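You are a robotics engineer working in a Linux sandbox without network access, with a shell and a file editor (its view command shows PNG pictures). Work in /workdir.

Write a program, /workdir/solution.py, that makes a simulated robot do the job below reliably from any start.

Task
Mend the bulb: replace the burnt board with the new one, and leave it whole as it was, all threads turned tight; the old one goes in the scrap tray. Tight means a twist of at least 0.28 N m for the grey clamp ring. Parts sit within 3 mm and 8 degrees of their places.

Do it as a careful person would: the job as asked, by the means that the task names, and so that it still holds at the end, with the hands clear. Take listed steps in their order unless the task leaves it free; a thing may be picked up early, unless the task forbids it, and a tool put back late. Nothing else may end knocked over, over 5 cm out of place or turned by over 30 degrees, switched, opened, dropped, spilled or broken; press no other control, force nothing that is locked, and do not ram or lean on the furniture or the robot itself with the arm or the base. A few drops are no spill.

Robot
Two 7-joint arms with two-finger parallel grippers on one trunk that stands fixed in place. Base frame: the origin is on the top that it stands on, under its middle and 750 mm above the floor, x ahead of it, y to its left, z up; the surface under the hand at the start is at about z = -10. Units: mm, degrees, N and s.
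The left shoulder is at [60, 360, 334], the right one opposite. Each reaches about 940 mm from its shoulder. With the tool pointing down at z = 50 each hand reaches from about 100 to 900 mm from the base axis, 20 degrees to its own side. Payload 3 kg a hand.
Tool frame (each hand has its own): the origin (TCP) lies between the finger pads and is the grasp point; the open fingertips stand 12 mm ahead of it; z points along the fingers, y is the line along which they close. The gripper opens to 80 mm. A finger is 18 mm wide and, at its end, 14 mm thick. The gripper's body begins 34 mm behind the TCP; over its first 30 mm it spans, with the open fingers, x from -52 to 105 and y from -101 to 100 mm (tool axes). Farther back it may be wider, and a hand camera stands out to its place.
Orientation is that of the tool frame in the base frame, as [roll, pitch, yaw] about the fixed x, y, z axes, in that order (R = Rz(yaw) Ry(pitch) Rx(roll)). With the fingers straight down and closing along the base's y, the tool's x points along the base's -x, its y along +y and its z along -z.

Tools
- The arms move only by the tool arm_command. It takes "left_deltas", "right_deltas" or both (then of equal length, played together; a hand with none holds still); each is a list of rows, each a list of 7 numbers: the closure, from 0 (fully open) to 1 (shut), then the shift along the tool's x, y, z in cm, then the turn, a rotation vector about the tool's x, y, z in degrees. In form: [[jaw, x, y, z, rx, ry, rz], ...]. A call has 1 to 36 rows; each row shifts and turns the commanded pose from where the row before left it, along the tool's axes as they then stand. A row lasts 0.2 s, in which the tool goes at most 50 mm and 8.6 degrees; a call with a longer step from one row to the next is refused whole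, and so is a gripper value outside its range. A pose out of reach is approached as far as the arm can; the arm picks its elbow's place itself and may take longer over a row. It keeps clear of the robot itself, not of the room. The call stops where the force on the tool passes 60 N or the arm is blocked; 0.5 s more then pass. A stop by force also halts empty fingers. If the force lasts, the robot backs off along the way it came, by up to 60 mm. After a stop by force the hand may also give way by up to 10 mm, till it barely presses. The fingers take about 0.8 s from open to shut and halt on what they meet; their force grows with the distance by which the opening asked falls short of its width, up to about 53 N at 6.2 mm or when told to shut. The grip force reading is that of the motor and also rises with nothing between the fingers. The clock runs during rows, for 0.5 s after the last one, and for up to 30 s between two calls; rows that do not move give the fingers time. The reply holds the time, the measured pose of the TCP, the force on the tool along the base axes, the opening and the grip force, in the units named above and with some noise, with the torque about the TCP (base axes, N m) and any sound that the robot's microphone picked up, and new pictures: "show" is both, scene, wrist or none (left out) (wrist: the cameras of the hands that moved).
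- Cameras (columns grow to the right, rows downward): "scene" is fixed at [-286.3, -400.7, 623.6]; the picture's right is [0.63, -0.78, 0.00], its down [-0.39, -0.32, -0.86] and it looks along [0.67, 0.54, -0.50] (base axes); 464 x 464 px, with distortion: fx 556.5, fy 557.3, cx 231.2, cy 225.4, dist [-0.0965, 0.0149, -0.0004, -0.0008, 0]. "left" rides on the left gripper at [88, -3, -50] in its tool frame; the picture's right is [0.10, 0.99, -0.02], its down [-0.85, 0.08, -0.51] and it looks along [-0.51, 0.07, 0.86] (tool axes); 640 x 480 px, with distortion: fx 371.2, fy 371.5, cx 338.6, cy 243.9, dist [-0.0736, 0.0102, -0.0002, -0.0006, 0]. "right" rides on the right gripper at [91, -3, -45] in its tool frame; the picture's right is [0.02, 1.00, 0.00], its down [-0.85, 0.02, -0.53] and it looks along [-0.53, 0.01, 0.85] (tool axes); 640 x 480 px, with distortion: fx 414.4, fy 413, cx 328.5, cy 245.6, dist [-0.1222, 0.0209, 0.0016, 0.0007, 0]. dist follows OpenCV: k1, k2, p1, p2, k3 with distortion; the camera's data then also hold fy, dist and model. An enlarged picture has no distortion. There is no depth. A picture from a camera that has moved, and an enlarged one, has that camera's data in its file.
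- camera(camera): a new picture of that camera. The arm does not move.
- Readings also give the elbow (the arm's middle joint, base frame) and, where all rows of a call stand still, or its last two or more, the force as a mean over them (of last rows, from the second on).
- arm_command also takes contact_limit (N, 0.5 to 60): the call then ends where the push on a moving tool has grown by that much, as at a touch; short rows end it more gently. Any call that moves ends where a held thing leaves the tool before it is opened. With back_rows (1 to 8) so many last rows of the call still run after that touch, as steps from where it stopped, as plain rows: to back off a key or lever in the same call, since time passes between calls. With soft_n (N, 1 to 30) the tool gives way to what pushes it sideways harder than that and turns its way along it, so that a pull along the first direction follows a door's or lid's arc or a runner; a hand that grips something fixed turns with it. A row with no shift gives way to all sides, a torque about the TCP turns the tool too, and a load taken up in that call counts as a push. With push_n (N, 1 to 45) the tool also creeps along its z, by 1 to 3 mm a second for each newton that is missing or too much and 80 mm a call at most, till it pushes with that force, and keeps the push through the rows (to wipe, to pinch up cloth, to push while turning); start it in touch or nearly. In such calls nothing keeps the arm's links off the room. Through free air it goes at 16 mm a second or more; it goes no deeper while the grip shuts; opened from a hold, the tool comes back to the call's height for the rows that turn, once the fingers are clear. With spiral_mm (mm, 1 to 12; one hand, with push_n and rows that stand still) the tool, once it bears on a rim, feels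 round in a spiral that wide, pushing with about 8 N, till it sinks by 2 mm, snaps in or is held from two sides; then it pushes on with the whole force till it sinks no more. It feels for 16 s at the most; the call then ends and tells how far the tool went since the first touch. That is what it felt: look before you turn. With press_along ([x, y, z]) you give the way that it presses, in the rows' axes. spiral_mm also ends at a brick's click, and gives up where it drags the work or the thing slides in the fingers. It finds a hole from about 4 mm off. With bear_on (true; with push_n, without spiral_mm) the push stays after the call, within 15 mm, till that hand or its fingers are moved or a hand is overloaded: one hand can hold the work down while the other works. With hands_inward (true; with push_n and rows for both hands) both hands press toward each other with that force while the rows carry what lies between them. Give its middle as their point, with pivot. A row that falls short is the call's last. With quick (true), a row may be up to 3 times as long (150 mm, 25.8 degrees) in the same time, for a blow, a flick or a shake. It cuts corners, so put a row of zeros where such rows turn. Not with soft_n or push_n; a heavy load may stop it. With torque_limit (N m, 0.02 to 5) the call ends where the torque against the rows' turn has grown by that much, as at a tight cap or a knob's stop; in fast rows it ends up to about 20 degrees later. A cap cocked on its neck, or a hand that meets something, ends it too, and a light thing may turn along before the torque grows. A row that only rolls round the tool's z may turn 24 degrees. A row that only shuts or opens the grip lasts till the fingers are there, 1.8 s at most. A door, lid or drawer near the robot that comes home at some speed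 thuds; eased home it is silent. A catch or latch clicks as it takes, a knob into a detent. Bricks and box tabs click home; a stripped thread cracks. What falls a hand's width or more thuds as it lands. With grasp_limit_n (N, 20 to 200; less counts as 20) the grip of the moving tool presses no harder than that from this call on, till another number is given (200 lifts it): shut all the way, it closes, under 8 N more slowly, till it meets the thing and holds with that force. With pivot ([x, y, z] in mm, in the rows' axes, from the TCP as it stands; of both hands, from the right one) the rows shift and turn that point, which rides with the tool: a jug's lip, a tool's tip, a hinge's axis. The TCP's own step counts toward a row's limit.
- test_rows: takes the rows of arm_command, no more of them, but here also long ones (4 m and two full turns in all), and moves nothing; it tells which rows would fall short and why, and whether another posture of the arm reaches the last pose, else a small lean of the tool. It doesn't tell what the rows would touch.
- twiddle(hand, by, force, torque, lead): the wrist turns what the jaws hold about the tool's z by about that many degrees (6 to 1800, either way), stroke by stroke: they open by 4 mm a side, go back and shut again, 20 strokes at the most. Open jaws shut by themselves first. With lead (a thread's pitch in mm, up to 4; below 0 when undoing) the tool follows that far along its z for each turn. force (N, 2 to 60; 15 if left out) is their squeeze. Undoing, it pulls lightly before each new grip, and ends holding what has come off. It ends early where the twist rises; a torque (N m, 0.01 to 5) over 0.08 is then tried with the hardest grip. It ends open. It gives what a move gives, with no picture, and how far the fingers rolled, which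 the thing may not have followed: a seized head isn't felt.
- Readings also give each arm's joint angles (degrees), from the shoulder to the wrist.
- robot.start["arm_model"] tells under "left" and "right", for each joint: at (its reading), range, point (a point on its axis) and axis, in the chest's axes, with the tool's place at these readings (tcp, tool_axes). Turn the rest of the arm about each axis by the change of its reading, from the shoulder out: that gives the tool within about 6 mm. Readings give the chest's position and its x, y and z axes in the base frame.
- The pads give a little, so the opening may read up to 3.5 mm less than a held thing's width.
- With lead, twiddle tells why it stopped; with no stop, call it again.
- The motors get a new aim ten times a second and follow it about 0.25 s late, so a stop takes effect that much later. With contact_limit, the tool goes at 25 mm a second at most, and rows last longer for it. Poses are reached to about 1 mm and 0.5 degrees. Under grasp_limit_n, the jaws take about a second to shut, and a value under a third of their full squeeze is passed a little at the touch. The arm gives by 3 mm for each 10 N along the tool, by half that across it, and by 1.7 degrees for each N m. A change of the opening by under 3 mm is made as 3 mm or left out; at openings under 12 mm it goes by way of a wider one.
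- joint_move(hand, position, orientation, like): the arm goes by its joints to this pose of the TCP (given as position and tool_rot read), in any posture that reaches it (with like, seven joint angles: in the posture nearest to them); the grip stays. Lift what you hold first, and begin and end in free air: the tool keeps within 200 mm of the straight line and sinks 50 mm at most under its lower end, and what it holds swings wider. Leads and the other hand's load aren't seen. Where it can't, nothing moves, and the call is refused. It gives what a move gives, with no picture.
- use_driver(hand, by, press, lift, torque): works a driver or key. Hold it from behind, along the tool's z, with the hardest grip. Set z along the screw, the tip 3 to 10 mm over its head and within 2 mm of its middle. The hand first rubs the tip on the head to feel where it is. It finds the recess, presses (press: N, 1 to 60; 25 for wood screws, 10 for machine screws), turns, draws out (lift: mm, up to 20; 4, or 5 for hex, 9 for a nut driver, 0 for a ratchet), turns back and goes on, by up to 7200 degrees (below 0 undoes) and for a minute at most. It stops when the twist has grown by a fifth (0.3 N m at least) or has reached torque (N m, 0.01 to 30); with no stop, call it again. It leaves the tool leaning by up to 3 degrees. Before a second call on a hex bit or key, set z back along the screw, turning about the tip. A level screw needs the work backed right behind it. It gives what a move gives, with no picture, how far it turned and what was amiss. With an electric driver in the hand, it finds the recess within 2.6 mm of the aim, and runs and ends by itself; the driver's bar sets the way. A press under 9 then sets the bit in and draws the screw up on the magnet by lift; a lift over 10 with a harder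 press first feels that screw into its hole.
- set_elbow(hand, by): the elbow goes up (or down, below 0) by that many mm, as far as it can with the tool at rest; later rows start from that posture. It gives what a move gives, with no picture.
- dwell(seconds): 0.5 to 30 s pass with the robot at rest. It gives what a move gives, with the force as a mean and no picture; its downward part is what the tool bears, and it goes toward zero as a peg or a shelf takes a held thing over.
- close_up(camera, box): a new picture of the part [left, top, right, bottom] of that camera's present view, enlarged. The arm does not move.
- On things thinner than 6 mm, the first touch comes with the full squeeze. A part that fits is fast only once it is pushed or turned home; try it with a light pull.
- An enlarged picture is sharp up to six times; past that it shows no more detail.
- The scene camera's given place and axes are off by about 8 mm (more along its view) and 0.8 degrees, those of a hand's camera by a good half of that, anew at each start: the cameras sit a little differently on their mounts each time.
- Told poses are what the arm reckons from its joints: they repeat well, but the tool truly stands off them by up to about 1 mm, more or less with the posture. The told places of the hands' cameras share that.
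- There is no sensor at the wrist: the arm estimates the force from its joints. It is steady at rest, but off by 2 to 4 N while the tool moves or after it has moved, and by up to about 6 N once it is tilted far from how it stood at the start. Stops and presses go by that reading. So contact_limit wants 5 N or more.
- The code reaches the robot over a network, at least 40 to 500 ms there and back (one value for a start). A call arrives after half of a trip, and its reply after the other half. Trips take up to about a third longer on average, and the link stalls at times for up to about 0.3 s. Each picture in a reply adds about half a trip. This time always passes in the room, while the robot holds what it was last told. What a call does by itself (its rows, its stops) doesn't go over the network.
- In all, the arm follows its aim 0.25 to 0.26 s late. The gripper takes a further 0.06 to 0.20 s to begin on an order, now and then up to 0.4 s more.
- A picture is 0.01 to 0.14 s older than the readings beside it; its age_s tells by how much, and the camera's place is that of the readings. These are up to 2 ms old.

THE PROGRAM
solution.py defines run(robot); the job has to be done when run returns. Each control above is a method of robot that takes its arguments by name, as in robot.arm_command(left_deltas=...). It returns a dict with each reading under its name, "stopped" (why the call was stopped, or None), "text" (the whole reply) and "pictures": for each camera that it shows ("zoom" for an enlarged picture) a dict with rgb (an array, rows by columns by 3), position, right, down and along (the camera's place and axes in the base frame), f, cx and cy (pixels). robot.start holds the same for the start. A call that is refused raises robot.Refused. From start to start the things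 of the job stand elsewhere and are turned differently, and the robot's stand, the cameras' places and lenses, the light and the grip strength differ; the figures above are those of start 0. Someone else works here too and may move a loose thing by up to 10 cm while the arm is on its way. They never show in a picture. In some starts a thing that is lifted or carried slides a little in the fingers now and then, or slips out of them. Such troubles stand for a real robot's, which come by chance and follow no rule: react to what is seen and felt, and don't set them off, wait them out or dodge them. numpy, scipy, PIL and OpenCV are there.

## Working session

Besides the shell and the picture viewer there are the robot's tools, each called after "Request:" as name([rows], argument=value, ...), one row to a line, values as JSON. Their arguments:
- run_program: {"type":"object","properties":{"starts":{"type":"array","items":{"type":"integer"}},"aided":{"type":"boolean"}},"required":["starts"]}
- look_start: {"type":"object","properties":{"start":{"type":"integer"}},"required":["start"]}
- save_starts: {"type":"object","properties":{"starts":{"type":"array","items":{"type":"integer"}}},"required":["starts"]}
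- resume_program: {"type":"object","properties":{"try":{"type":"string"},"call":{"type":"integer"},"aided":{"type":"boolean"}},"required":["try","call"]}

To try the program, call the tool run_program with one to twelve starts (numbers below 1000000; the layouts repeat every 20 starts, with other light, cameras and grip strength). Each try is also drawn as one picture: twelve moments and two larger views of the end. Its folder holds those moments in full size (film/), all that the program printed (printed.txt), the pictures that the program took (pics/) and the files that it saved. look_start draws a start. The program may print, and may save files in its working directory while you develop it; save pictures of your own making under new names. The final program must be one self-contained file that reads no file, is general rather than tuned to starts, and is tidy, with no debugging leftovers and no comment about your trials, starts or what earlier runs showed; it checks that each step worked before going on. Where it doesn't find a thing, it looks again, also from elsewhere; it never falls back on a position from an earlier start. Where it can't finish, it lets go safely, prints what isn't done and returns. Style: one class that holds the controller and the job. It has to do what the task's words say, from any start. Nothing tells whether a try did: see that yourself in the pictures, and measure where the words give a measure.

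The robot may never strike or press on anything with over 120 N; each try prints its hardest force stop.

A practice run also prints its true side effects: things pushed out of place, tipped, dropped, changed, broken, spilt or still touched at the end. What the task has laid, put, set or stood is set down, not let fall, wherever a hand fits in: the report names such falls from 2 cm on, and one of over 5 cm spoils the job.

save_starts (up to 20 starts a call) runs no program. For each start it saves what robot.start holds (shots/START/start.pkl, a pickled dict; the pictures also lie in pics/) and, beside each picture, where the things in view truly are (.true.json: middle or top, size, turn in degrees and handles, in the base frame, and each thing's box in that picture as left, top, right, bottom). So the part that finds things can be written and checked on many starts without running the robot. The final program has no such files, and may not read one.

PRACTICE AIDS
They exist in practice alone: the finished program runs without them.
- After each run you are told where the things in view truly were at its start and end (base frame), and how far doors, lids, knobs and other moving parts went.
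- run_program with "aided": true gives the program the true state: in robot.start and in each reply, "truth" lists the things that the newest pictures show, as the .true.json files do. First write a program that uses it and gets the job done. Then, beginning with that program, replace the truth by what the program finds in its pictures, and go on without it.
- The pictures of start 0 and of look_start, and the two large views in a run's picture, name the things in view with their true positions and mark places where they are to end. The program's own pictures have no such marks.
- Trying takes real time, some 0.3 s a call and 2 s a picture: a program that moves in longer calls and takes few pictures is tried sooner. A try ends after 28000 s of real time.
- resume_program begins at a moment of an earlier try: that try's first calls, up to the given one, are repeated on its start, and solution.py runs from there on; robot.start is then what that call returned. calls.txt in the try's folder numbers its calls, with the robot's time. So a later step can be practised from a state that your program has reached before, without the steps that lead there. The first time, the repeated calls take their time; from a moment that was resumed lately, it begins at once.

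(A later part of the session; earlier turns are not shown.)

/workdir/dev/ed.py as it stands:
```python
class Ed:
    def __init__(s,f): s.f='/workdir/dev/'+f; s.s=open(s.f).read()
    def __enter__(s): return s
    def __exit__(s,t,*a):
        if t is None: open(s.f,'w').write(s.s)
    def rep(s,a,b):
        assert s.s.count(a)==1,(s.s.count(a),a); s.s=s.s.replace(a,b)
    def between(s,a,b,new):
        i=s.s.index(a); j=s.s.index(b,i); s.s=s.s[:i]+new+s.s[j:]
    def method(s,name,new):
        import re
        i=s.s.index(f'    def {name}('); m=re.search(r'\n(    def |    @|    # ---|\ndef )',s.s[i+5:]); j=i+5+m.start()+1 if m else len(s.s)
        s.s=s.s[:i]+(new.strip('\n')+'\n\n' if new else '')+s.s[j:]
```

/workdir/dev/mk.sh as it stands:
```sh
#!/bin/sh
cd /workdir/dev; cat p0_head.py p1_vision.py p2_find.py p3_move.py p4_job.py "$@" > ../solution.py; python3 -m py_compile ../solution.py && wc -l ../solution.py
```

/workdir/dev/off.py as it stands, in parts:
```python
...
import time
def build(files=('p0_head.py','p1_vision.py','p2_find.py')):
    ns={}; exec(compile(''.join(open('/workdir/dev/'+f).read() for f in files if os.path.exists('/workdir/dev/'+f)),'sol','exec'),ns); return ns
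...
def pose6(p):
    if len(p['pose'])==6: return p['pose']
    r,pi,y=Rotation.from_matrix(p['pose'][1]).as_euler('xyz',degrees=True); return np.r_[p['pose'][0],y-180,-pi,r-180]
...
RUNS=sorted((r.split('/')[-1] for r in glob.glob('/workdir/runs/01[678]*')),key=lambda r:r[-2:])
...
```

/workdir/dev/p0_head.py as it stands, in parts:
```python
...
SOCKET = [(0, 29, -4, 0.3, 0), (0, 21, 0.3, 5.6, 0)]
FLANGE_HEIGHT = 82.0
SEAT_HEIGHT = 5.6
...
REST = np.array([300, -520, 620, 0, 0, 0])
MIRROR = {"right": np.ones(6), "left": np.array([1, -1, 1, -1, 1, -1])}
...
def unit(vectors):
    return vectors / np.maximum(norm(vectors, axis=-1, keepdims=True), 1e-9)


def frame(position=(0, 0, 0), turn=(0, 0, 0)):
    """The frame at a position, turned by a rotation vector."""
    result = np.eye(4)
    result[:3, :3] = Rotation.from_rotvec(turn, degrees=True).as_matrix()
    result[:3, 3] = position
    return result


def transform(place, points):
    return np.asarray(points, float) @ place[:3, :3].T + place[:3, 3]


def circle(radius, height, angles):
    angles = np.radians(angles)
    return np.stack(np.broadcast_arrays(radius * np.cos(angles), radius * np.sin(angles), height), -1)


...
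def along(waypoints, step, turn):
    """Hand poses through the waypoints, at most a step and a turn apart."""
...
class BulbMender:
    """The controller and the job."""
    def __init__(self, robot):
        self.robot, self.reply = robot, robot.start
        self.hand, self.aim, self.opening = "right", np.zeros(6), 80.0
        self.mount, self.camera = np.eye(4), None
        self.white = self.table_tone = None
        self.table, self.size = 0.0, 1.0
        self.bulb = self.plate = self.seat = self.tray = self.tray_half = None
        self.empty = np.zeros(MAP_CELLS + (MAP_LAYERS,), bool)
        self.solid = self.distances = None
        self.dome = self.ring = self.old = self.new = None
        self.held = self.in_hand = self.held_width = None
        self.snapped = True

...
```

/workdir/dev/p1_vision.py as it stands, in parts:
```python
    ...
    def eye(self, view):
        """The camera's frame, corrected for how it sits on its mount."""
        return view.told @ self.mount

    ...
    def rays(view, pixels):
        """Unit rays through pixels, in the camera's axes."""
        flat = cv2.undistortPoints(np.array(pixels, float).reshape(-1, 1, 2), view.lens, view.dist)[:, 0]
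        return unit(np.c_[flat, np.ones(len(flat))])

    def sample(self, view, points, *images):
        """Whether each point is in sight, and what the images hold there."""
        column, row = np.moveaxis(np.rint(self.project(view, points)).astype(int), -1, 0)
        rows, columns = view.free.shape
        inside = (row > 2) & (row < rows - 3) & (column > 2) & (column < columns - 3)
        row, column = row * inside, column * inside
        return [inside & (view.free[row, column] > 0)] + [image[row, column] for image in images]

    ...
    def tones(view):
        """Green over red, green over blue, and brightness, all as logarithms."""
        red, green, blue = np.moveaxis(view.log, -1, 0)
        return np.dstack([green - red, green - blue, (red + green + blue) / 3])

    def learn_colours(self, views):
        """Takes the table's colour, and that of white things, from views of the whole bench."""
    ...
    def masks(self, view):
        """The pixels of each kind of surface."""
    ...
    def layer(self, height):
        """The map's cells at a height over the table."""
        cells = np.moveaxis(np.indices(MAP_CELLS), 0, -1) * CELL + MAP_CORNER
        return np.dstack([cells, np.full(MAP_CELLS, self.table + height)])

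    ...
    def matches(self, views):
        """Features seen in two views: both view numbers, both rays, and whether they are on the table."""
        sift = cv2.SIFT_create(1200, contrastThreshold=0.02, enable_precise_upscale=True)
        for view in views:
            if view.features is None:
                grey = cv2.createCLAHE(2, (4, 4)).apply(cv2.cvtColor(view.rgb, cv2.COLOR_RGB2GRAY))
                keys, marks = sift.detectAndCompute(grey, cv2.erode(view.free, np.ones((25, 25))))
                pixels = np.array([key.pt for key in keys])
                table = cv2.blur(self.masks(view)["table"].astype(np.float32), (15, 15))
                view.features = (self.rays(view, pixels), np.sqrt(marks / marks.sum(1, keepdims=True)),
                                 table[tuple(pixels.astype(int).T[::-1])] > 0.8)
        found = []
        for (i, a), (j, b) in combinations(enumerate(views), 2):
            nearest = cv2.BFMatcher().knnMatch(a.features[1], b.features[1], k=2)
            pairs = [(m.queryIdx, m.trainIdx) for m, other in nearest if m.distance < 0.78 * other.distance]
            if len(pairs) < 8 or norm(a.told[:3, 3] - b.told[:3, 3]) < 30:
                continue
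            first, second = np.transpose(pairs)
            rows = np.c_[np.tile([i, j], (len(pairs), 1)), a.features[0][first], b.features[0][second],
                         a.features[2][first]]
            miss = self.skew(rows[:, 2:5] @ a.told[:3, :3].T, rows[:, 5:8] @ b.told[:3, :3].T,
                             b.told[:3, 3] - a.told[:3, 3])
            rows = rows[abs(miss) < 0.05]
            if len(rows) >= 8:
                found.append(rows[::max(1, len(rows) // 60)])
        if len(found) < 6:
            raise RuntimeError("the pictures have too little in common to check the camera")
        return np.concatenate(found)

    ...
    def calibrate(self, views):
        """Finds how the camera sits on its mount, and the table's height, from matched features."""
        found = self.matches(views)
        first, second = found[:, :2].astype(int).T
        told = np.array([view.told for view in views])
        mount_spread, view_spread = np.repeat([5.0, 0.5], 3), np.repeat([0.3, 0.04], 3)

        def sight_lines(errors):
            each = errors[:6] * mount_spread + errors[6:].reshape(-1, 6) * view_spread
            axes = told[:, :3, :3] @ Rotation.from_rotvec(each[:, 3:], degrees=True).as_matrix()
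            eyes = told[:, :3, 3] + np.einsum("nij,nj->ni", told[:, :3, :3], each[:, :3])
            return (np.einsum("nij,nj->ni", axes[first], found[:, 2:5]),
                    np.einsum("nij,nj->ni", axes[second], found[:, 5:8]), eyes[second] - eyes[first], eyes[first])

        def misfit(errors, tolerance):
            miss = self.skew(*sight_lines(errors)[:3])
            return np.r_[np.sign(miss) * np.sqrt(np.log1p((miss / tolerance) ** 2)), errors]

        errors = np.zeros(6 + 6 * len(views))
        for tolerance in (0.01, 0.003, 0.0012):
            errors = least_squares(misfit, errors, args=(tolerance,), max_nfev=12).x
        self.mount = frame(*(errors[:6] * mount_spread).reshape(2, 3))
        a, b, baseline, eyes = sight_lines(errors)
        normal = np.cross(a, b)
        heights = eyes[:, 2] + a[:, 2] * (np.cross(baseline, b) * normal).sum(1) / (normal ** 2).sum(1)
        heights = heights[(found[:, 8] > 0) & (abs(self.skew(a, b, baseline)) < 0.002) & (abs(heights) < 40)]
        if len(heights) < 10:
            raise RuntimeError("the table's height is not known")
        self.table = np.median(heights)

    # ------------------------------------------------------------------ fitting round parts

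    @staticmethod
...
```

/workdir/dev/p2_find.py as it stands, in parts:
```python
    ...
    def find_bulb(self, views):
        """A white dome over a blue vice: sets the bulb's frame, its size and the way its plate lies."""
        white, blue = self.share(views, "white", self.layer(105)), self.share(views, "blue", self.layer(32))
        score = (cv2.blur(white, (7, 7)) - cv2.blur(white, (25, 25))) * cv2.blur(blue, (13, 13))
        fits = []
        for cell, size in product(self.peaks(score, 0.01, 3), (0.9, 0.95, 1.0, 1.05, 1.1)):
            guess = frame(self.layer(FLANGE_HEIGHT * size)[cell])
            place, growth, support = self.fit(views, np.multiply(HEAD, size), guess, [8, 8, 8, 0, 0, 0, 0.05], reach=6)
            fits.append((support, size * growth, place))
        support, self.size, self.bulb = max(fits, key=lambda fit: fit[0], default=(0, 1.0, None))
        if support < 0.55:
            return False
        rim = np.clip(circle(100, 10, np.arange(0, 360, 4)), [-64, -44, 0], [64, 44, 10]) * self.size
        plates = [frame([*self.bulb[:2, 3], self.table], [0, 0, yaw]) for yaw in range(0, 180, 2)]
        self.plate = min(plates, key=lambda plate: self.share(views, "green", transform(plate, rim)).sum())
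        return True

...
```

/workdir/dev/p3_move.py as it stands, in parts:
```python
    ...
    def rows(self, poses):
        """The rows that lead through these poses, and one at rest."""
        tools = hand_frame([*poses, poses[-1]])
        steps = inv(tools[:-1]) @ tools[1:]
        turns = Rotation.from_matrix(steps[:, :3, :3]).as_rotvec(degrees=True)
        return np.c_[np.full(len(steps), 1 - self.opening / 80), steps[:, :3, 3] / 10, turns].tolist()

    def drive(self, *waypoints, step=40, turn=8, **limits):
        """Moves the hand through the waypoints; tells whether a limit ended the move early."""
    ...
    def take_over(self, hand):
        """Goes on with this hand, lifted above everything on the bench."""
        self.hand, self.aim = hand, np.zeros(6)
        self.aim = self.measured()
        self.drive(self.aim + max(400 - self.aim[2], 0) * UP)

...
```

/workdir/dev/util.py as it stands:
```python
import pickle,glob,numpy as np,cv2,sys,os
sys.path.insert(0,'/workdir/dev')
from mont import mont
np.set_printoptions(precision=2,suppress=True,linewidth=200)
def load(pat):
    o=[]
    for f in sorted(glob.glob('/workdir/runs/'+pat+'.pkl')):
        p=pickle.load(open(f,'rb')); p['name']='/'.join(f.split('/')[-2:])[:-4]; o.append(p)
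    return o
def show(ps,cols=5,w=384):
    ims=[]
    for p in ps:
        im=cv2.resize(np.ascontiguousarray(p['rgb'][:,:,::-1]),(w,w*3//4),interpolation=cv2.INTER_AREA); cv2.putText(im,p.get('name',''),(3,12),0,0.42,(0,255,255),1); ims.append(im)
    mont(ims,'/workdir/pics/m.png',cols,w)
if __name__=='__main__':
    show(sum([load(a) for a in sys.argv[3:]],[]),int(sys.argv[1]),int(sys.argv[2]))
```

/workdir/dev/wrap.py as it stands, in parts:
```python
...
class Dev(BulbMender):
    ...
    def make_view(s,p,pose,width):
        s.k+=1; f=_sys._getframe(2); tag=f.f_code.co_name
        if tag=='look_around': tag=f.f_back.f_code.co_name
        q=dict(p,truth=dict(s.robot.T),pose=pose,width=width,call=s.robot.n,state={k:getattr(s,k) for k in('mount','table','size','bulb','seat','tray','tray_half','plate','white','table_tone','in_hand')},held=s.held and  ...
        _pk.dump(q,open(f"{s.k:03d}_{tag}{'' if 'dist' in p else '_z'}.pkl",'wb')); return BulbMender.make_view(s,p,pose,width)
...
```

View /workdir/pics/m.png

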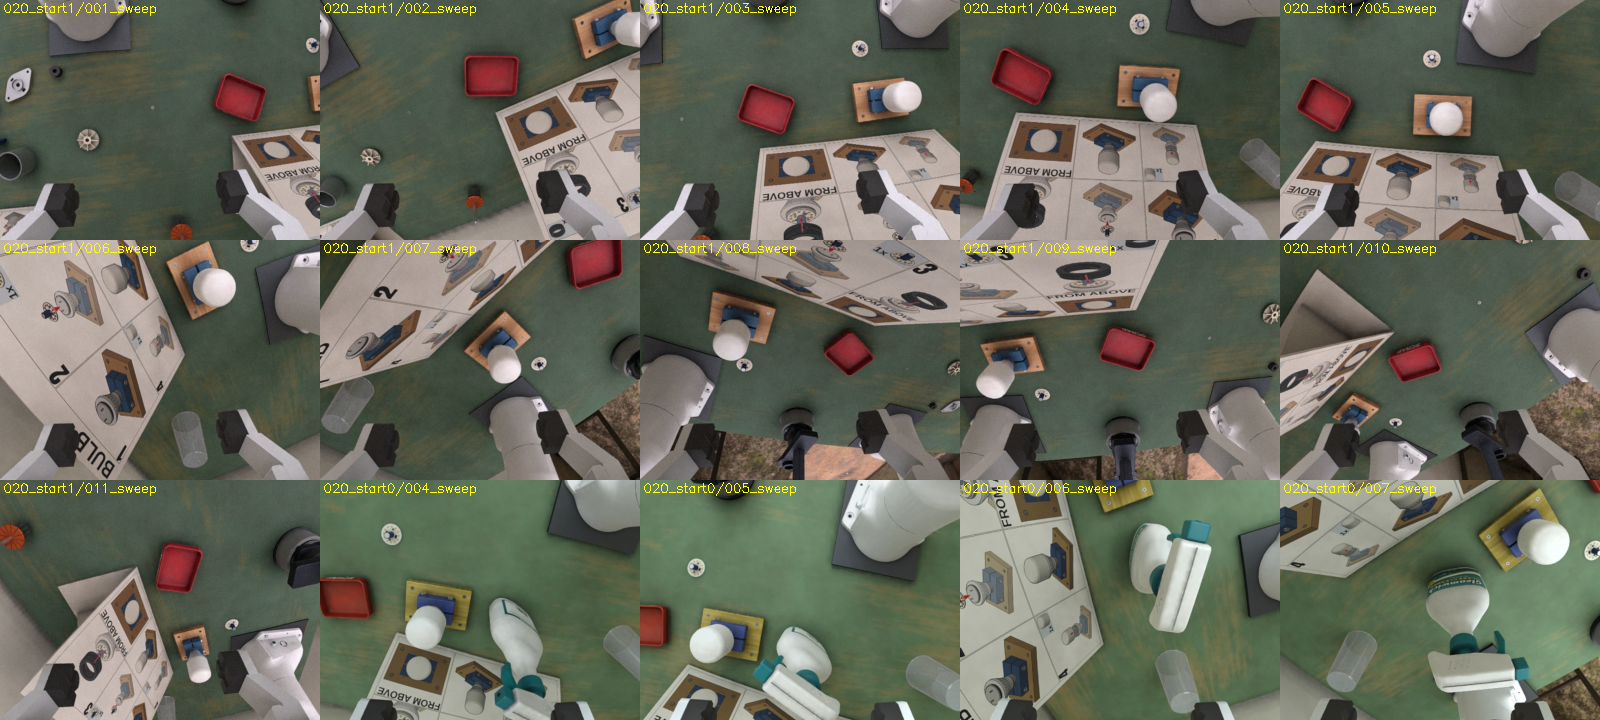

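```bash
cd /workdir/runs && awk '/STEP measure_ring/{f=1} f' 020_start1/log.txt | sed -e 's/right hand would fall short//' -e 's/another posture of the arm reaches the last pose/ALT/' -e 's/the arm would meet//' | cut -c1-150 | head -60 | grep -v 'row 3, 4, 5' ; tail -22 020_start0/log.txt | head -8 | cut -c1-150; sed -n '245,250p' 020_start1/calls.txt | cut -c1-400
```

```text
STEP measure_ring call 220
   #221 test : row 3, 4 (row 3:  the other arm; short by 40.0 mm and 2.0 degrees; ALT)
   #223 test : row 5, 6, 7 (row 5:  the other arm; short by 26.0 mm and 14.0 degrees; ALT)
   #224 test : row 5, 6, 7 (row 5:  the other arm; short by 6.0 mm and 3.0 degrees; ALT)
   #225 test : row 5 (row 5:  the other arm; short by 4.0 mm and 2.0 degrees; ALT)
   #227 t231.4 n19 [295.2, 238.7, 167.3] [-180.0, -0.1, -160.0] F [-0.3, -0.9, -0.6] Mz 0.22 w 76.8 0.0 q [-90, -29, 156, 105, 15, 48, 39]
APPROACH look_around [294.9 238.8 167.2  20.    0.    0. ] 104/400 clear 35 slack 41
   #229 test : row 7, 8, 9 (row 7:  the other arm; short by 5.0 mm and 8.0 degrees; ALT)
   #230 test : row 8, 9 (row 8:  the other arm; short by 50.0 mm and 0.0 degrees; ALT)
   #231 test : row 1, 2, 3, 4, 5, 6 (row 1:  the other arm; short by 13.0 mm and 11.0 degrees; ALT)
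   #232 test : row 4, 5, 6, 7 (row 4:  the other arm; short by 24.0 mm and 20.0 degrees; ALT)
   #233 test : row 3, 4 (row 3:  the other arm; short by 29.0 mm and 25.0 degrees; ALT)
   #235 test : row 8, 9 (row 8:  the other arm; short by 40.0 mm and 0.0 degrees; ALT)
   #236 test : row 7, 8, 9 (row 7:  the other arm; short by 14.0 mm and 10.0 degrees; ALT)
   #237 test : row 8, 9 (row 8:  the other arm; short by 10.0 mm and 0.0 degrees; ALT)
   #238 test : row 8, 9 (row 8:  the other arm; short by 10.0 mm and 0.0 degrees; ALT)
   #239 test : row 1, 2, 3, 4, 5, 6 (row 1:  the other arm; short by 20.0 mm and 16.0 degrees; no clear posture reaches the last pose from here; it do
   #240 test : row 2, 3, 4, 5, 6, 7 (row 2:  the other arm; short by 11.0 mm and 8.0 degrees; no clear posture reaches the last pose from here; it doe
   #241 test : row 3, 4 (row 3:  the other arm; short by 12.0 mm and 10.0 degrees; ALT)
   #243 t237.9 n22 [294.1, 241.4, 167.8] [-180.0, 15.0, -60.0] F [0.4, 0.9, -0.4] Mz 0.1 w 76.8 0.0 q [-78, -30, 142, 110, 45, 43, -83]
APPROACH look_around [294.3 241.4 167.4 120.  -15.    0. ] 104/400 clear 13 slack 105
BULB [280.  244.6  77.5] ax[ 0.   0.  57.3] yaw0.0 size 0.985 table -4.2 seat None mount [  4.6  -1.9 -10.1] 
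STEP remove_ring call 244
   #245 t239.1 n1 [294.1, 241.4, 167.9] [-179.9, 15.0, -60.0] F [0.4, 0.9, -0.4] Mz 0.1 w 71.8 0.0 q [-78, -30, 142, 110, 45, 43, -83] grasp_l200
   #246 test : row 2, 3, 4, 5, 6, 7 (row 2:  the other arm; short by 7.0 mm and 19.0 degrees; ALT)
Mishap: there is no room to turn the ring
   #248 t240.3 n1 [294.1, 241.4, 167.9] [-179.9, 15.0, -60.0] F [0.4, 0.9, -0.3] Mz 0.1 w 79.8 0.1 q [-78, -30, 142, 110, 45, 43, -83] grasp_l200
   #249 t241.9 n5 [294.0, 241.0, 200.4] [-179.9, 15.0, -60.0] F [0.2, 0.3, -0.4] Mz 0.04 w 79.8 0.1 q [-76, -27, 139, 110, 42, 46, -81]
   #250 t242.9 n1 [294.0, 241.0, 200.3] [-179.9, 15.0, -60.0] F [0.3, 0.3, -0.4] Mz 0.04 w 71.8 0.1 q [-76, -27, 139, 110, 42, 46, -81] grasp_l200
   #251 test : row 2, 3, 4, 5, 6, 7 (row 2:  the other arm; short by 7.0 mm and 11.0 degrees; ALT)
   #252 test : row 2, 3, 4, 5, 6, 7, 8 (row 2:  the other arm; short by 8.0 mm and 13.0 degrees; ALT)
Mishap: there is no room to turn the ring
   #253 t244.0 n1 [294.0, 241.0, 200.2] [-179.9, 15.0, -60.0] F [0.3, 0.3, -0.4] Mz 0.05 w 79.8 0.1 q [-76, -27, 139, 110, 42, 46, -81] grasp_l200
   #254 t244.8 n1 [294.0, 241.0, 200.2] [-179.9, 15.0, -60.0] F [0.2, 0.3, -0.4] Mz 0.03 w 79.8 0.0 q [-76, -27, 139, 110, 42, 46, -81]
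   #255 t245.8 n1 [294.0, 241.0, 200.2] [-179.9, 15.0, -60.0] F [0.2, 0.4, -0.5] Mz 0.05 w 71.8 0.1 q [-76, -27, 139, 110, 42, 46, -81] grasp_l200
   #256 test : row 2, 3, 4, 5, 6, 7 (row 2:  the other arm; short by 7.0 mm and 11.0 degrees; ALT)
   #257 test : row 2, 3, 4, 5, 6, 7, 8 (row 2:  the other arm; short by 8.0 mm and 13.0 degrees; ALT)
Mishap: there is no room to turn the ring
   #258 t246.9 n1 [293.9, 241.0, 200.1] [-179.9, 15.0, -60.0] F [0.3, 0.3, -0.4] Mz 0.03 w 79.8 0.1 q [-76, -27, 139, 110, 42, 46, -81] grasp_l200
   #259 t247.7 n1 [294.0, 241.0, 200.1] [-179.9, 15.0, -60.0] F [0.2, 0.4, -0.4] Mz 0.04 w 79.8 0.1 q [-76, -27, 139, 110, 42, 46, -81]
   #260 t248.7 n1 [294.0, 241.0, 200.1] [-179.9, 15.0, -60.0] F [0.2, 0.2, -0.5] Mz 0.04 w 71.8 0.1 q [-76, -27, 139, 110, 42, 46, -81] grasp_l200
   #261 test : row 2, 3, 4, 5, 6, 7 (row 2:  the other arm; short by 7.0 mm and 11.0 degrees; ALT)
   #262 test : row 2, 3, 4, 5, 6, 7, 8 (row 2:  the other arm; short by 8.0 mm and 13.0 degrees; ALT)
Mishap: there is no room to turn the ring
   #263 t249.9 n1 [293.9, 241.0, 200.0] [-179.9, 15.0, -60.0] F [0.2, 0.2, -0.4] Mz 0.03 w 79.8 0.1 q [-76, -27, 139, 110, 42, 46, -81] grasp_l200
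   #264 t250.6 n1 [294.0, 241.0, 200.1] [-179.9, 15.0, -60.0] F [0.2, 0.3, -0.5] Mz 0.04 w 79.8 0.0 q [-76, -27, 139, 110, 42, 46, -81]
   #265 t251.6 n1 [293.9, 241.0, 200.1] [-179.9, 15.0, -60.0] F [0.3, 0.2, -0.4] Mz 0.04 w 71.8 0.0 q [-76, -27, 139, 110, 42, 46, -81] grasp_l200
   #266 test : row 2, 3, 4, 5, 6, 7 (row 2:  the other arm; short by 7.0 mm and 11.0 degrees; ALT)
   #267 test : row 2, 3, 4, 5, 6, 7, 8 (row 2:  the other arm; short by 8.0 mm and 13.0 degrees; ALT)
Mishap: there is no room to turn the ring
   #268 t252.7 n1 [294.0, 241.0, 200.0] [-179.9, 15.0, -60.0] F [0.2, 0.2, -0.5] Mz 0.04 w 79.8 0.1 q [-76, -27, 139, 110, 42, 46, -81] grasp_l200
   #269 t253.5 n1 [294.0, 241.0, 200.0] [-179.9, 15.0, -60.0] F [0.2, 0.2, -0.4] Mz 0.03 w 79.8 0.1 q [-76, -27, 139, 110, 42, 46, -81]
   #270 t254.5 n1 [293.9, 241.0, 200.0] [-179.9, 15.0, -60.0] F [0.3, 0.3, -0.5] Mz 0.04 w 71.8 0.1 q [-76, -27, 139, 110, 42, 46, -81] grasp_l200
   #271 test : row 2, 3, 4, 5, 6, 7 (row 2:  the other arm; short by 7.0 mm and 11.0 degrees; ALT)
   #272 test : row 2, 3, 4, 5, 6, 7, 8 (row 2:  the other arm; short by 8.0 mm and 13.0 degrees; ALT)
Mishap: there is no room to turn the ring
   #273 t255.6 n1 [293.9, 241.1, 199.9] [-179.9, 15.0, -60.0] F [0.3, 0.3, -0.4] Mz 0.04 w 79.8 0.0 q [-76, -27, 139, 110, 42, 46, -81] grasp_l200
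   #189 t277.4 n4 [347.6, 76.0, 199.2] [180.0, 10.8, -130.2] F [-1.4, 0.4, 1.4] Mz -0.02 w 79.8 0.1 q [-42, -22, 100, 137, 38, 32, -19]
   #190 t278.5 n1 [347.6, 76.0, 199.2] [180.0, 10.8, -130.2] F [-1.3, 0.6, 1.2] Mz -0.02 w 72.0 0.0 q [-42, -22, 100, 137, 38, 32, -19] grasp_l200
APPROACH failed 1 of 1 travel
Mishap: the hand finds no free way
   #192 t280.1 n1 [347.6, 76.0, 199.1] [180.0, 10.8, -130.2] F [-1.5, 0.7, 1.3] Mz -0.01 w 79.8 0.0 q [-42, -22, 101, 137, 38, 32, -19] grasp_l200
   #193 t280.9 n1 [347.6, 76.0, 199.1] [180.0, 10.8, -130.2] F [-1.3, 0.5, 1.1] Mz -0.01 w 79.8 0.0 q [-42, -22, 101, 137, 38, 32, -19]
   #194 t282.0 n1 [347.6, 76.0, 199.1] [180.0, 10.8, -130.2] F [-1.3, 0.7, 1.2] Mz -0.02 w 72.0 0.0 q [-42, -22, 101, 137, 38, 32, -19] grasp_l200
APPROACH failed 1 of 1 travel
245 239.1 s arm_command
246 239.3 s test_rows
247 239.3 s test_rows
248 240.3 s arm_command
249 241.9 s arm_command
250 242.9 s arm_command
```

```bash
cd /workdir/dev && cat > probe.py <<'EOF'


def run(robot):
    import pickle
    m=BulbMender(robot); m.take_over('left'); m.drive(REST*MIRROR['left']); m.take_over('right'); m.drive(np.array([400,0,400,60,0,0.]))
    out=[]
    def probe(tag,c,phis,zs,yaws,r0,tilts=(0,)):
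        for phi,z,yaw,tilt in product(phis,zs,yaws,tilts):
            a=np.r_[c+circle(r0,z,phi),yaw,tilt,0]; b=np.r_[c+circle(60,z,phi),yaw,tilt,0]
            ps=along([m.aim,np.r_[m.aim[:3],yaw,tilt,0],a],200,40); rows=m.rows(np.r_[ps,[b]])[:-1]
            t=robot.test_rows(right_deltas=rows)['text']; g=re.search(r'\(row (\d+): ([^;]*); short by ([\d.]+)',t)
            if g and int(g[1])==len(rows): out.append((tag,phi,z,yaw,tilt,60+float(g[3]),g[2]))
            else: out.append((tag,phi,z,yaw,tilt,np.nan,t[:150]))
    L=np.array([60,360,0.]); Y=range(-30,211,30)
    print(m.reply['left_joint angles'])
    probe('A',L,(-70,-50,-30,-10),(20,100,170,260),Y,400)
    probe('M',np.zeros(3),(0,35),(20,100,200),Y,330)
    for tag,pos,like in (('B',[250,600,620],[-40,-15,95,100,10,80,50]),('C',[60,660,620],[140,-15,-50,100,-10,80,50])):
        try: r=robot.joint_move(hand='left',position=pos,orientation=[180,0,180+40*(tag=='C')],like=like); print(r['left_joint angles'],r['left_elbow'])
        except robot.Refused as e: print(e); continue
        probe(tag,L,(-70,-50,-30,-10),(20,100,170,260),Y,400)
    pickle.dump(out,open('probe.pk','wb'))
EOF
./mk.sh probe.py
```

```text
1335 ../solution.py
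```

Request:
run_program(starts=[1], aided=true)

```text
start 1: the program ran to its end; ended at 48 s after 492 calls; force stops 0; side effects: none; picture: runs/021_start1/film.png
truly, at the start (base frame, mm): new board middle [156.0, 207.0, 7.0], turned 146.0 degrees; white bulb dome middle [281.0, 245.0, 101.0], turned -86.0 degrees; scrap tray top [285.0, -19.0, 1.0], turned 67.0 degrees; leaflet middle [465.0, 175.0, 131.0], turned -89.0 degrees; frosted plastic cup middle [429.0, 591.0, 59.0], turned -133.0 degrees; copper armature middle [570.0, -179.0, 53.0], turned 89.0 degrees
truly, at the end (base frame, mm): new board middle [156.0, 207.0, 7.0], turned 146.0 degrees; white bulb dome middle [281.0, 245.0, 101.0], turned -86.0 degrees; scrap tray top [285.0, -19.0, 1.0], turned 67.0 degrees; leaflet middle [465.0, 175.0, 131.0], turned -89.0 degrees; scrap tray middle [285.0, -19.0, 9.0], turned 67.0 degrees; copper armature middle [570.0, -179.0, 53.0], turned 89.0 degrees
[-30.1, -39.8, -1.9, 111.6, -1.3, 108.2, -32.0]
[-45.5, -37.2, -3.4, 110.0, -2.0, 107.2, -48.9] [-31.0, 273.9, 636.0]
[-40.5, -45.5, -24.0, 109.7, -18.0, 112.1, -24.8] [-93.1, 273.2, 609.2]
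```

```bash
cd /workdir/dev && cat > t7.py <<'EOF'
import pickle,numpy as np,collections
o=pickle.load(open('/workdir/runs/021_start1/probe.pk','rb'))
print(collections.Counter((x[0],x[6][:50]) for x in o if np.isfinite(x[5])))
d=collections.defaultdict(list)
for t,phi,z,yaw,tilt,r,w in o: d[t,phi,z].append('%3.0f'%r)
for (t,phi,z) in d:
    if t=='A': print(phi,z,*[' '.join(d.get((k,phi,z),[]))+' |' for k in 'ABC'])
    if t=='M': print('M',phi,z,*d[t,phi,z])
EOF
python3 t7.py
```

```text
Counter({('B', 'the arm would meet the other arm'): 110, ('A', 'the arm would meet the other arm'): 108, ('C', 'the arm would meet the other arm'): 105, ('C', "the arm would meet the robot's body"): 39, ('A', "the arm would meet the robot's body"): 36, ('M', "the arm would meet the robot's body"): 34, ('B', "the arm would meet the robot's body"): 34})
-70 20 172 203 206 175 160 160 174 203 206 | 172 203 206 175 160 159 174 203 206 | 172 203 206 175 160 159 174 203 206 |
-70 100 195 203 206 195 195 195 195 203 206 | 189 203 206 191 191 191 189 203 206 | 194 203 206 194 194 194 194 203 206 |
-70 170 198 206 216 198 198 198 200 224 222 | 192 210 198 192 192 192 204 216 218 | 197 213 210 197 197 197 206 222 224 |
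-70 260 212 248 255 219 209 209 215 251 254 | 215 250 245 197 203 203 224 248 247 | 212 251 251 206 207 207 222 251 251 |
-50 20 209 178 207 203 159 160 160 184 207 | 209 178 207 203 166 166 166 184 207 | 209 178 207 203 166 166 166 184 207 |
-50 100 197 189 206 203 189 189 189 189 207 | 197 195 206 203 195 195 195 195 207 | 197 194 206 203 194 195 195 195 207 |
-50 170 192 192 195 210 191 191 192 192 218 | 198 198 215 207 198 198 198 207 222 | 197 197 210 213 197 197 197 203 224 |
-50 260 254 209 242 248 215 203 201 206 245 | 255 218 254 250 204 209 209 228 253 | 257 209 251 250 212 207 207 221 251 |
-30 20 215 197 192 209 194 157 157 157 194 | 215 197 192 209 194 157 157 157 194 | 215 197 192 209 194 157 157 157 194 |
-30 100 206 206 206 212 194 168 169 169 192 | 206 206 206 212 194 191 194 192 194 | 206 192 192 215 194 181 180 180 194 |
-30 170 212 181 180 181 194 181 181 181 181 | 212 191 194 218 206 194 194 194 206 | 213 181 181 194 203 181 181 181 194 |
-30 260 233 235 191 225 228 195 181 180 183 | 253 245 206 247 239 198 200 200 218 | 247 242 194 239 236 200 194 194 204 |
-10 20 206 213 177 200 206 188 157 157 168 | 206 213 177 200 206 180 157 157 169 | 206 213 177 200 206 189 168 157 169 |
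-10 100 241 216 218 218 218 218 216 218 218 | 254 230 230 230 230 230 230 230 230 | 251 218 230 230 230 228 230 218 230 |
-10 170 230 218 218 218 218 218 218 218 218 | 242 242 242 242 242 242 242 242 242 | 242 230 230 230 230 228 230 230 230 |
-10 260 172 209 206 171 203 198 177 157 156 | 188 233 222 186 227 218 192 194 194 | 181 224 216 177 218 210 181 181 169 |
M 0 20  94 143  92 111 136 111  85  87  85
M 0 100 nan 113 nan  80 111  80 nan nan nan
M 0 200 nan  91 nan nan  88 nan nan nan nan
M 35 20 161  78 144 108 105 144 118  81  87
M 35 100 129 nan 121 nan  83 128  88 nan  64
M 35 200 105 nan 116 nan  67  94 nan nan nan
```

```bash
cd /workdir/dev && cat > fk.py <<'EOF'
from off import *
import re
S=pickle.load(open('/workdir/shots/0/start.pkl','rb')); AM=S['arm_model']
if __name__=='__main__': print(AM['right'])
EOF
python3 fk.py
```

```text
{'at': [15.51, -3.3, 5.52, 127.4, 0.37, 55.89, 20.82], 'range': [[-164.0, 164.0], [-99.0, 99.0], [-164.0, 164.0], [6.0, 174.0], [-164.0, 164.0], [-33.0, 179.0], [-209.0, 119.0]], 'point': [[60.0, -360.0, 0.0], [60.0, -360.0, 0.0], [42.5, -364.9, 315.5], [119.4, -335.3, 320.2], [459.6, -205.4, 173.1], [459.6, -205.4, 173.1], [541.8, -174.2, 66.1]], 'axis': [[0.0, 0.0, 1.0], [-0.2674, 0.9636, 0.0], [-0.0554, -0.0154, 0.9983], [-0.3587, 0.9335, -0.0055], [0.7739, 0.294, -0.561], [-0.3553, 0.9348, -0.0001], [-0.0002, -0.0002, -1.0]], 'slides': [False, False, False, False, False, False, False], 'tcp': [541.8, -174.2, -33.9], 'tool_axes': [[-1.0, 0.0003, 0.0002], [0.0003, 1.0, -0.0002], [-0.0002, -0.0002, -1.0]]}
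```

```bash
cd /workdir/dev && cat > fk.py <<'EOF'
from off import *
import re
S=pickle.load(open('/workdir/shots/0/start.pkl','rb')); AM=S['arm_model']
def fk(q,h='right'):
    M=AM[h]; T=frame([0,0,334.1]); P=[]
    for a,a0,p,ax in zip(q,M['at'],M['point'],M['axis']):
        P.append(transform(T,p)); T=T@frame(p,np.array(ax)*(a-a0))@frame(-np.array(p))
    return np.array(P+[transform(T,M['tcp'])])
def swivel(q):
    P=fk(q); w=unit(P[4]-P[0]); e=P[3]-P[0]; e=unit(e-w*(e@w)); up=unit(np.array([0,0,1])-w*w[2]); return np.degrees(np.arctan2(e@np.cross(up,w),e@up)),P[3]
if __name__=='__main__':
  for run in sys.argv[1:]:
    o=[]
    for l in open(f'/workdir/runs/{run}/log.txt'):
        g=re.search(r' q (\[[^]]*\])',l)
        if g: q=eval(g[1])
        if l.startswith('APPROACH') and 'failed' not in l: s,e=swivel(q); t=fk(q)[-1]; o.append('%s(%d,%d)sw%d q1=%d'%(l.split()[1][:4],t[0],t[1],s,q[0]))
    print(run,'; '.join(o))
EOF
python3 fk.py 019_start2 020_start1 020_start4
```

```text
019_start2 look(328,105)sw25 q1=-34; look(343,120)sw49 q1=-36; look(384,128)sw48 q1=-54; pick(378,119)sw49 q1=-56; park(232,151)sw33 q1=-53; look(350,143)sw19 q1=-69; look(371,139)sw25 q1=-58; trav(373,121)sw31 q1=-66; park(150,-20)sw-7 q1=31; pick(369,123)sw38 q1=-61; scra(349,-45)sw29 q1=-55; look(343,149)sw21 q1=-70; look(383,134)sw19 q1=-70; look(388,128)sw30 q1=-61; look(303,-1)sw-9 q1=-12; pick(294,-20)sw-13 q1=6; fit_(387,114)sw-20 q1=11; pick(138,-16)sw-35 q1=-6; set_(386,111)sw-17 q1=12; trav(386,111)sw-21 q1=9; pick(255,142)sw-21 q1=25; set_(385,112)sw-16 q1=13; pres(383,112)sw-16 q1=14; trav(350,29)sw14 q1=4
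020_start1 look(302,241)sw53 q1=-65; look(283,266)sw12 q1=-86; look(298,247)sw29 q1=-64; pick(283,248)sw8 q1=-91; park(240,109)sw19 q1=-66; look(301,241)sw11 q1=-90; look(297,245)sw17 q1=-78
020_start4 look(223,154)sw46 q1=-40; look(233,98)sw19 q1=-12; look(232,136)sw11 q1=-36; pick(211,141)sw39 q1=-33; park(283,5)sw30 q1=-50; look(221,147)sw31 q1=-37; look(209,129)sw7 q1=-46; trav(209,146)sw33 q1=-39; park(366,-179)sw-15 q1=-32; pick(214,145)sw10 q1=-67; scra(175,-17)sw4 q1=-54; look(238,151)sw-19 q1=14; look(213,141)sw-29 q1=-5; look(207,132)sw-48 q1=-5; look(195,190)sw-57 q1=8; pick(143,184)sw-27 q1=33; fit_(219,138)sw-33 q1=15; pick(363,-177)sw-52 q1=-60; set_(216,141)sw-38 q1=1; trav(226,134)sw-37 q1=2; pick(292,2)sw-14 q1=4; set_(226,139)sw-18 q1=14; pres(227,143)sw-17 q1=14; trav(341,34)sw18 q1=-1
```

```bash
cd /workdir/dev && cat > t8.py <<'EOF'
from off import *
def sweep(self,views):
    grains=[]
    for view in views:
        table=self.masks(view)["table"].astype(np.float32)
        fine,coarse=(cv2.GaussianBlur(self.tones(view)[...,0].astype(np.float32)*table,(0,0),s)/(cv2.GaussianBlur(table,(0,0),s)+1e-3) for s in (1,8))
        grains.append(np.clip(fine-coarse,-.08,.08)*table)
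    H=np.arange(-30,21,3.); sc=[]
    for h in H:
        pts=self.layer(h-self.table)
        seen=np.array([np.prod(self.sample(v,pts,g),0) for v,g in zip(views,grains)])
        sc.append((seen.sum(0)**2).sum()/(seen**2).sum())
    i=np.clip(np.argmax(sc),1,len(H)-2); a,b,c=sc[i-1:i+2]
    return H[i]+3*(c-a)/(2*(2*b-a-c)),b/np.min(sc)
for run in RUNS+['019_start2','020_start0','020_start1','020_start3','020_start4']:
    m=BulbMender.__new__(BulbMender); m.mount=np.eye(4); m.table=0.; ps=load(run+'/0*')[:11]
    vs=[m.make_view(p,pose6(p),p['width']) for p in ps]; m.learn_colours(vs)
    try: m.calibrate(vs)
    except RuntimeError: pass
    T=ps[-1]['truth']; tz=T['new board']['foot_top_z'][0]; d=[t for k,t in T.items() if 'dome' in k][0]
    t=time.time(); h,q=sweep(m,vs); t=time.time()-t; m.find_bulb(vs)
    print(run[-7:],'true',tz,'sift %.1f sweep %.1f q %.2f'%(m.table-tz,h-tz,q),'zf-t',d['foot_top_z'][0]-tz,'k %.3f bulbz err %.1f t%.1f'%(m.size,m.bulb[2,3]-d['foot_top_z'][0],t))
EOF
python3 t8.py
```

```text
start20 true -10.0 sift 0.1 sweep 1.2 q 2.69 zf-t 85.0 k 1.027 bulbz err -0.4 t0.3
start21 true -4.0 sift -0.2 sweep 0.8 q 3.62 zf-t 81.0 k 0.985 bulbz err -0.5 t0.3
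start22 true -1.0 sift -1.8 sweep -1.2 q 3.90 zf-t 81.0 k 0.988 bulbz err -0.0 t0.3
start23 true -2.0 sift -0.4 sweep -0.7 q 3.95 zf-t 76.0 k 0.930 bulbz err 0.5 t0.3
start24 true -1.0 sift 0.9 sweep 2.5 q 3.75 zf-t 83.0 k 1.007 bulbz err 0.1 t0.3
start25 true -3.0 sift -1.4 sweep -1.5 q 3.67 zf-t 79.0 k 0.967 bulbz err -0.5 t0.3
start26 true -5.0 sift 0.5 sweep 0.0 q 3.91 zf-t 87.0 k 1.056 bulbz err 1.0 t0.3
start27 true -8.0 sift 1.1 sweep 1.7 q 2.85 zf-t 87.0 k 1.047 bulbz err 0.8 t0.3
start28 true -4.0 sift 0.5 sweep 0.5 q 3.47 zf-t 87.0 k 1.056 bulbz err 1.1 t0.3
start29 true -8.0 sift -0.7 sweep -0.7 q 4.73 zf-t 85.0 k 1.028 bulbz err -0.7 t0.3
start30 true -1.0 sift 1.4 sweep 0.9 q 4.42 zf-t 87.0 k 1.064 bulbz err 1.0 t0.3
start31 true -7.0 sift -0.4 sweep 0.1 q 4.40 zf-t 79.0 k 0.970 bulbz err 0.8 t0.3
start32 true -3.0 sift 0.9 sweep -0.2 q 4.13 zf-t 77.0 k 0.933 bulbz err -0.3 t0.3
start33 true -2.0 sift 6.6 sweep -0.0 q 3.40 zf-t 79.0 k 0.966 bulbz err 0.0 t0.3
start34 true -8.0 sift 0.9 sweep 0.6 q 3.57 zf-t 78.0 k 0.947 bulbz err 0.8 t0.3
start35 true -9.0 sift -1.2 sweep -1.1 q 4.01 zf-t 86.0 k 1.056 bulbz err -0.1 t0.3
start36 true -5.0 sift -0.3 sweep -0.2 q 3.40 zf-t 83.0 k 1.010 bulbz err 0.2 t0.3
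start37 true -1.0 sift -0.3 sweep -0.5 q 4.46 zf-t 78.0 k 0.942 bulbz err -0.6 t0.3
start38 true -8.0 sift 1.7 sweep 3.1 q 3.07 zf-t 80.0 k 0.964 bulbz err -0.3 t0.3
start39 true -7.0 sift 0.8 sweep 0.5 q 3.70 zf-t 83.0 k 1.002 bulbz err 0.8 t0.3
_start2 true -1.0 sift 0.5 sweep 1.3 q 3.77 zf-t 81.0 k 0.992 bulbz err 0.4 t0.3
_start0 true -10.0 sift 1.6 sweep 1.4 q 3.33 zf-t 85.0 k 1.030 bulbz err 0.0 t0.4
_start1 true -4.0 sift 4.0 sweep -0.2 q 3.81 zf-t 81.0 k 0.985 bulbz err -0.5 t0.3
_start3 true -2.0 sift 1.2 sweep 1.3 q 4.52 zf-t 76.0 k 0.933 bulbz err 1.9 t0.4
_start4 true -1.0 sift 1.1 sweep 1.6 q 4.30 zf-t 83.0 k 1.008 bulbz err 0.6 t0.4
```

```bash
cd /workdir/dev && cat > e2.py <<'EOF'
from ed import *
with Ed('p1_vision.py') as e:
    e.between('''                pixels = np.array([key.pt for key in keys])''','''        found = []''','''                view.features = self.rays(view, [key.pt for key in keys]), np.sqrt(marks / marks.sum(1, keepdims=True))
''')
    e.rep("both view numbers, both rays, and whether they are on the table.","both view numbers and both rays.")
    e.rep(""", b.features[0][second],
                         a.features[2][first]]""",", b.features[0][second]]")
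    e.rep(", and the table's height, from"," from")
    e.rep(", eyes[second] - eyes[first], eyes[first])",", eyes[second] - eyes[first])")
    e.rep("sight_lines(errors)[:3])","sight_lines(errors))")
    e.between("        a, b, baseline, eyes = sight_lines(errors)","\n    # ------------------------------------------------------------------ fitting","")
with Ed('p2_find.py') as e:
    e.rep("sets the bulb's frame, its size and the way its plate lies.","sets the bulb's frame and size, the table's height and the plate's frame.")
    e.rep("""            return False
        rim =""","""            return False
        self.table = self.bulb[2, 3] - FLANGE_HEIGHT * self.size
        rim =""")
with Ed('p0_head.py') as e:
    e.rep("FLANGE_HEIGHT = 82.0","FLANGE_HEIGHT = 82.3")
    e.rep("self.table, self.size = 0.0, 1.0","self.table, self.size = -8.0, 1.0")
EOF
python3 e2.py; cat > t8.py <<'EOF'
from off import *
for run in RUNS[::2]+['020_start1','020_start3']:
    m=BulbMender.__new__(BulbMender); m.mount=np.eye(4); m.table=0.; ps=load(run+'/0*')[:11]
    vs=[m.make_view(p,pose6(p),p['width']) for p in ps]; m.learn_colours(vs); m.calibrate(vs)
    T=ps[-1]['truth']; tz=T['new board']['foot_top_z'][0]; o=[]
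    for e in (-14,-7,0,7,14):
        m.table=tz+e; ok=m.find_bulb(vs); o.append('%.1f'%(m.table-tz) if ok else 'FAIL')
    print(run[-7:],*o)
EOF
python3 t8.py
```

```text
start20 0.1 0.1 0.1 0.1 0.1
start22 -0.3 -0.3 -0.3 -0.3 -0.3
start24 0.2 0.2 0.2 0.2 0.2
start26 1.1 1.1 1.1 1.1 1.1
start28 1.2 1.2 1.2 1.2 1.2
start30 0.5 0.5 0.5 0.5 0.5
start32 -0.1 -0.1 -0.1 -0.0 -0.0
start34 0.8 0.8 0.8 0.8 0.9
start36 0.0 0.1 0.1 0.1 0.1
start38 0.3 0.3 0.4 0.4 0.4
_start1 -0.6 -0.6 -0.6 -0.6 -0.6
_start3 1.1 1.1 1.1 1.1 1.1
```

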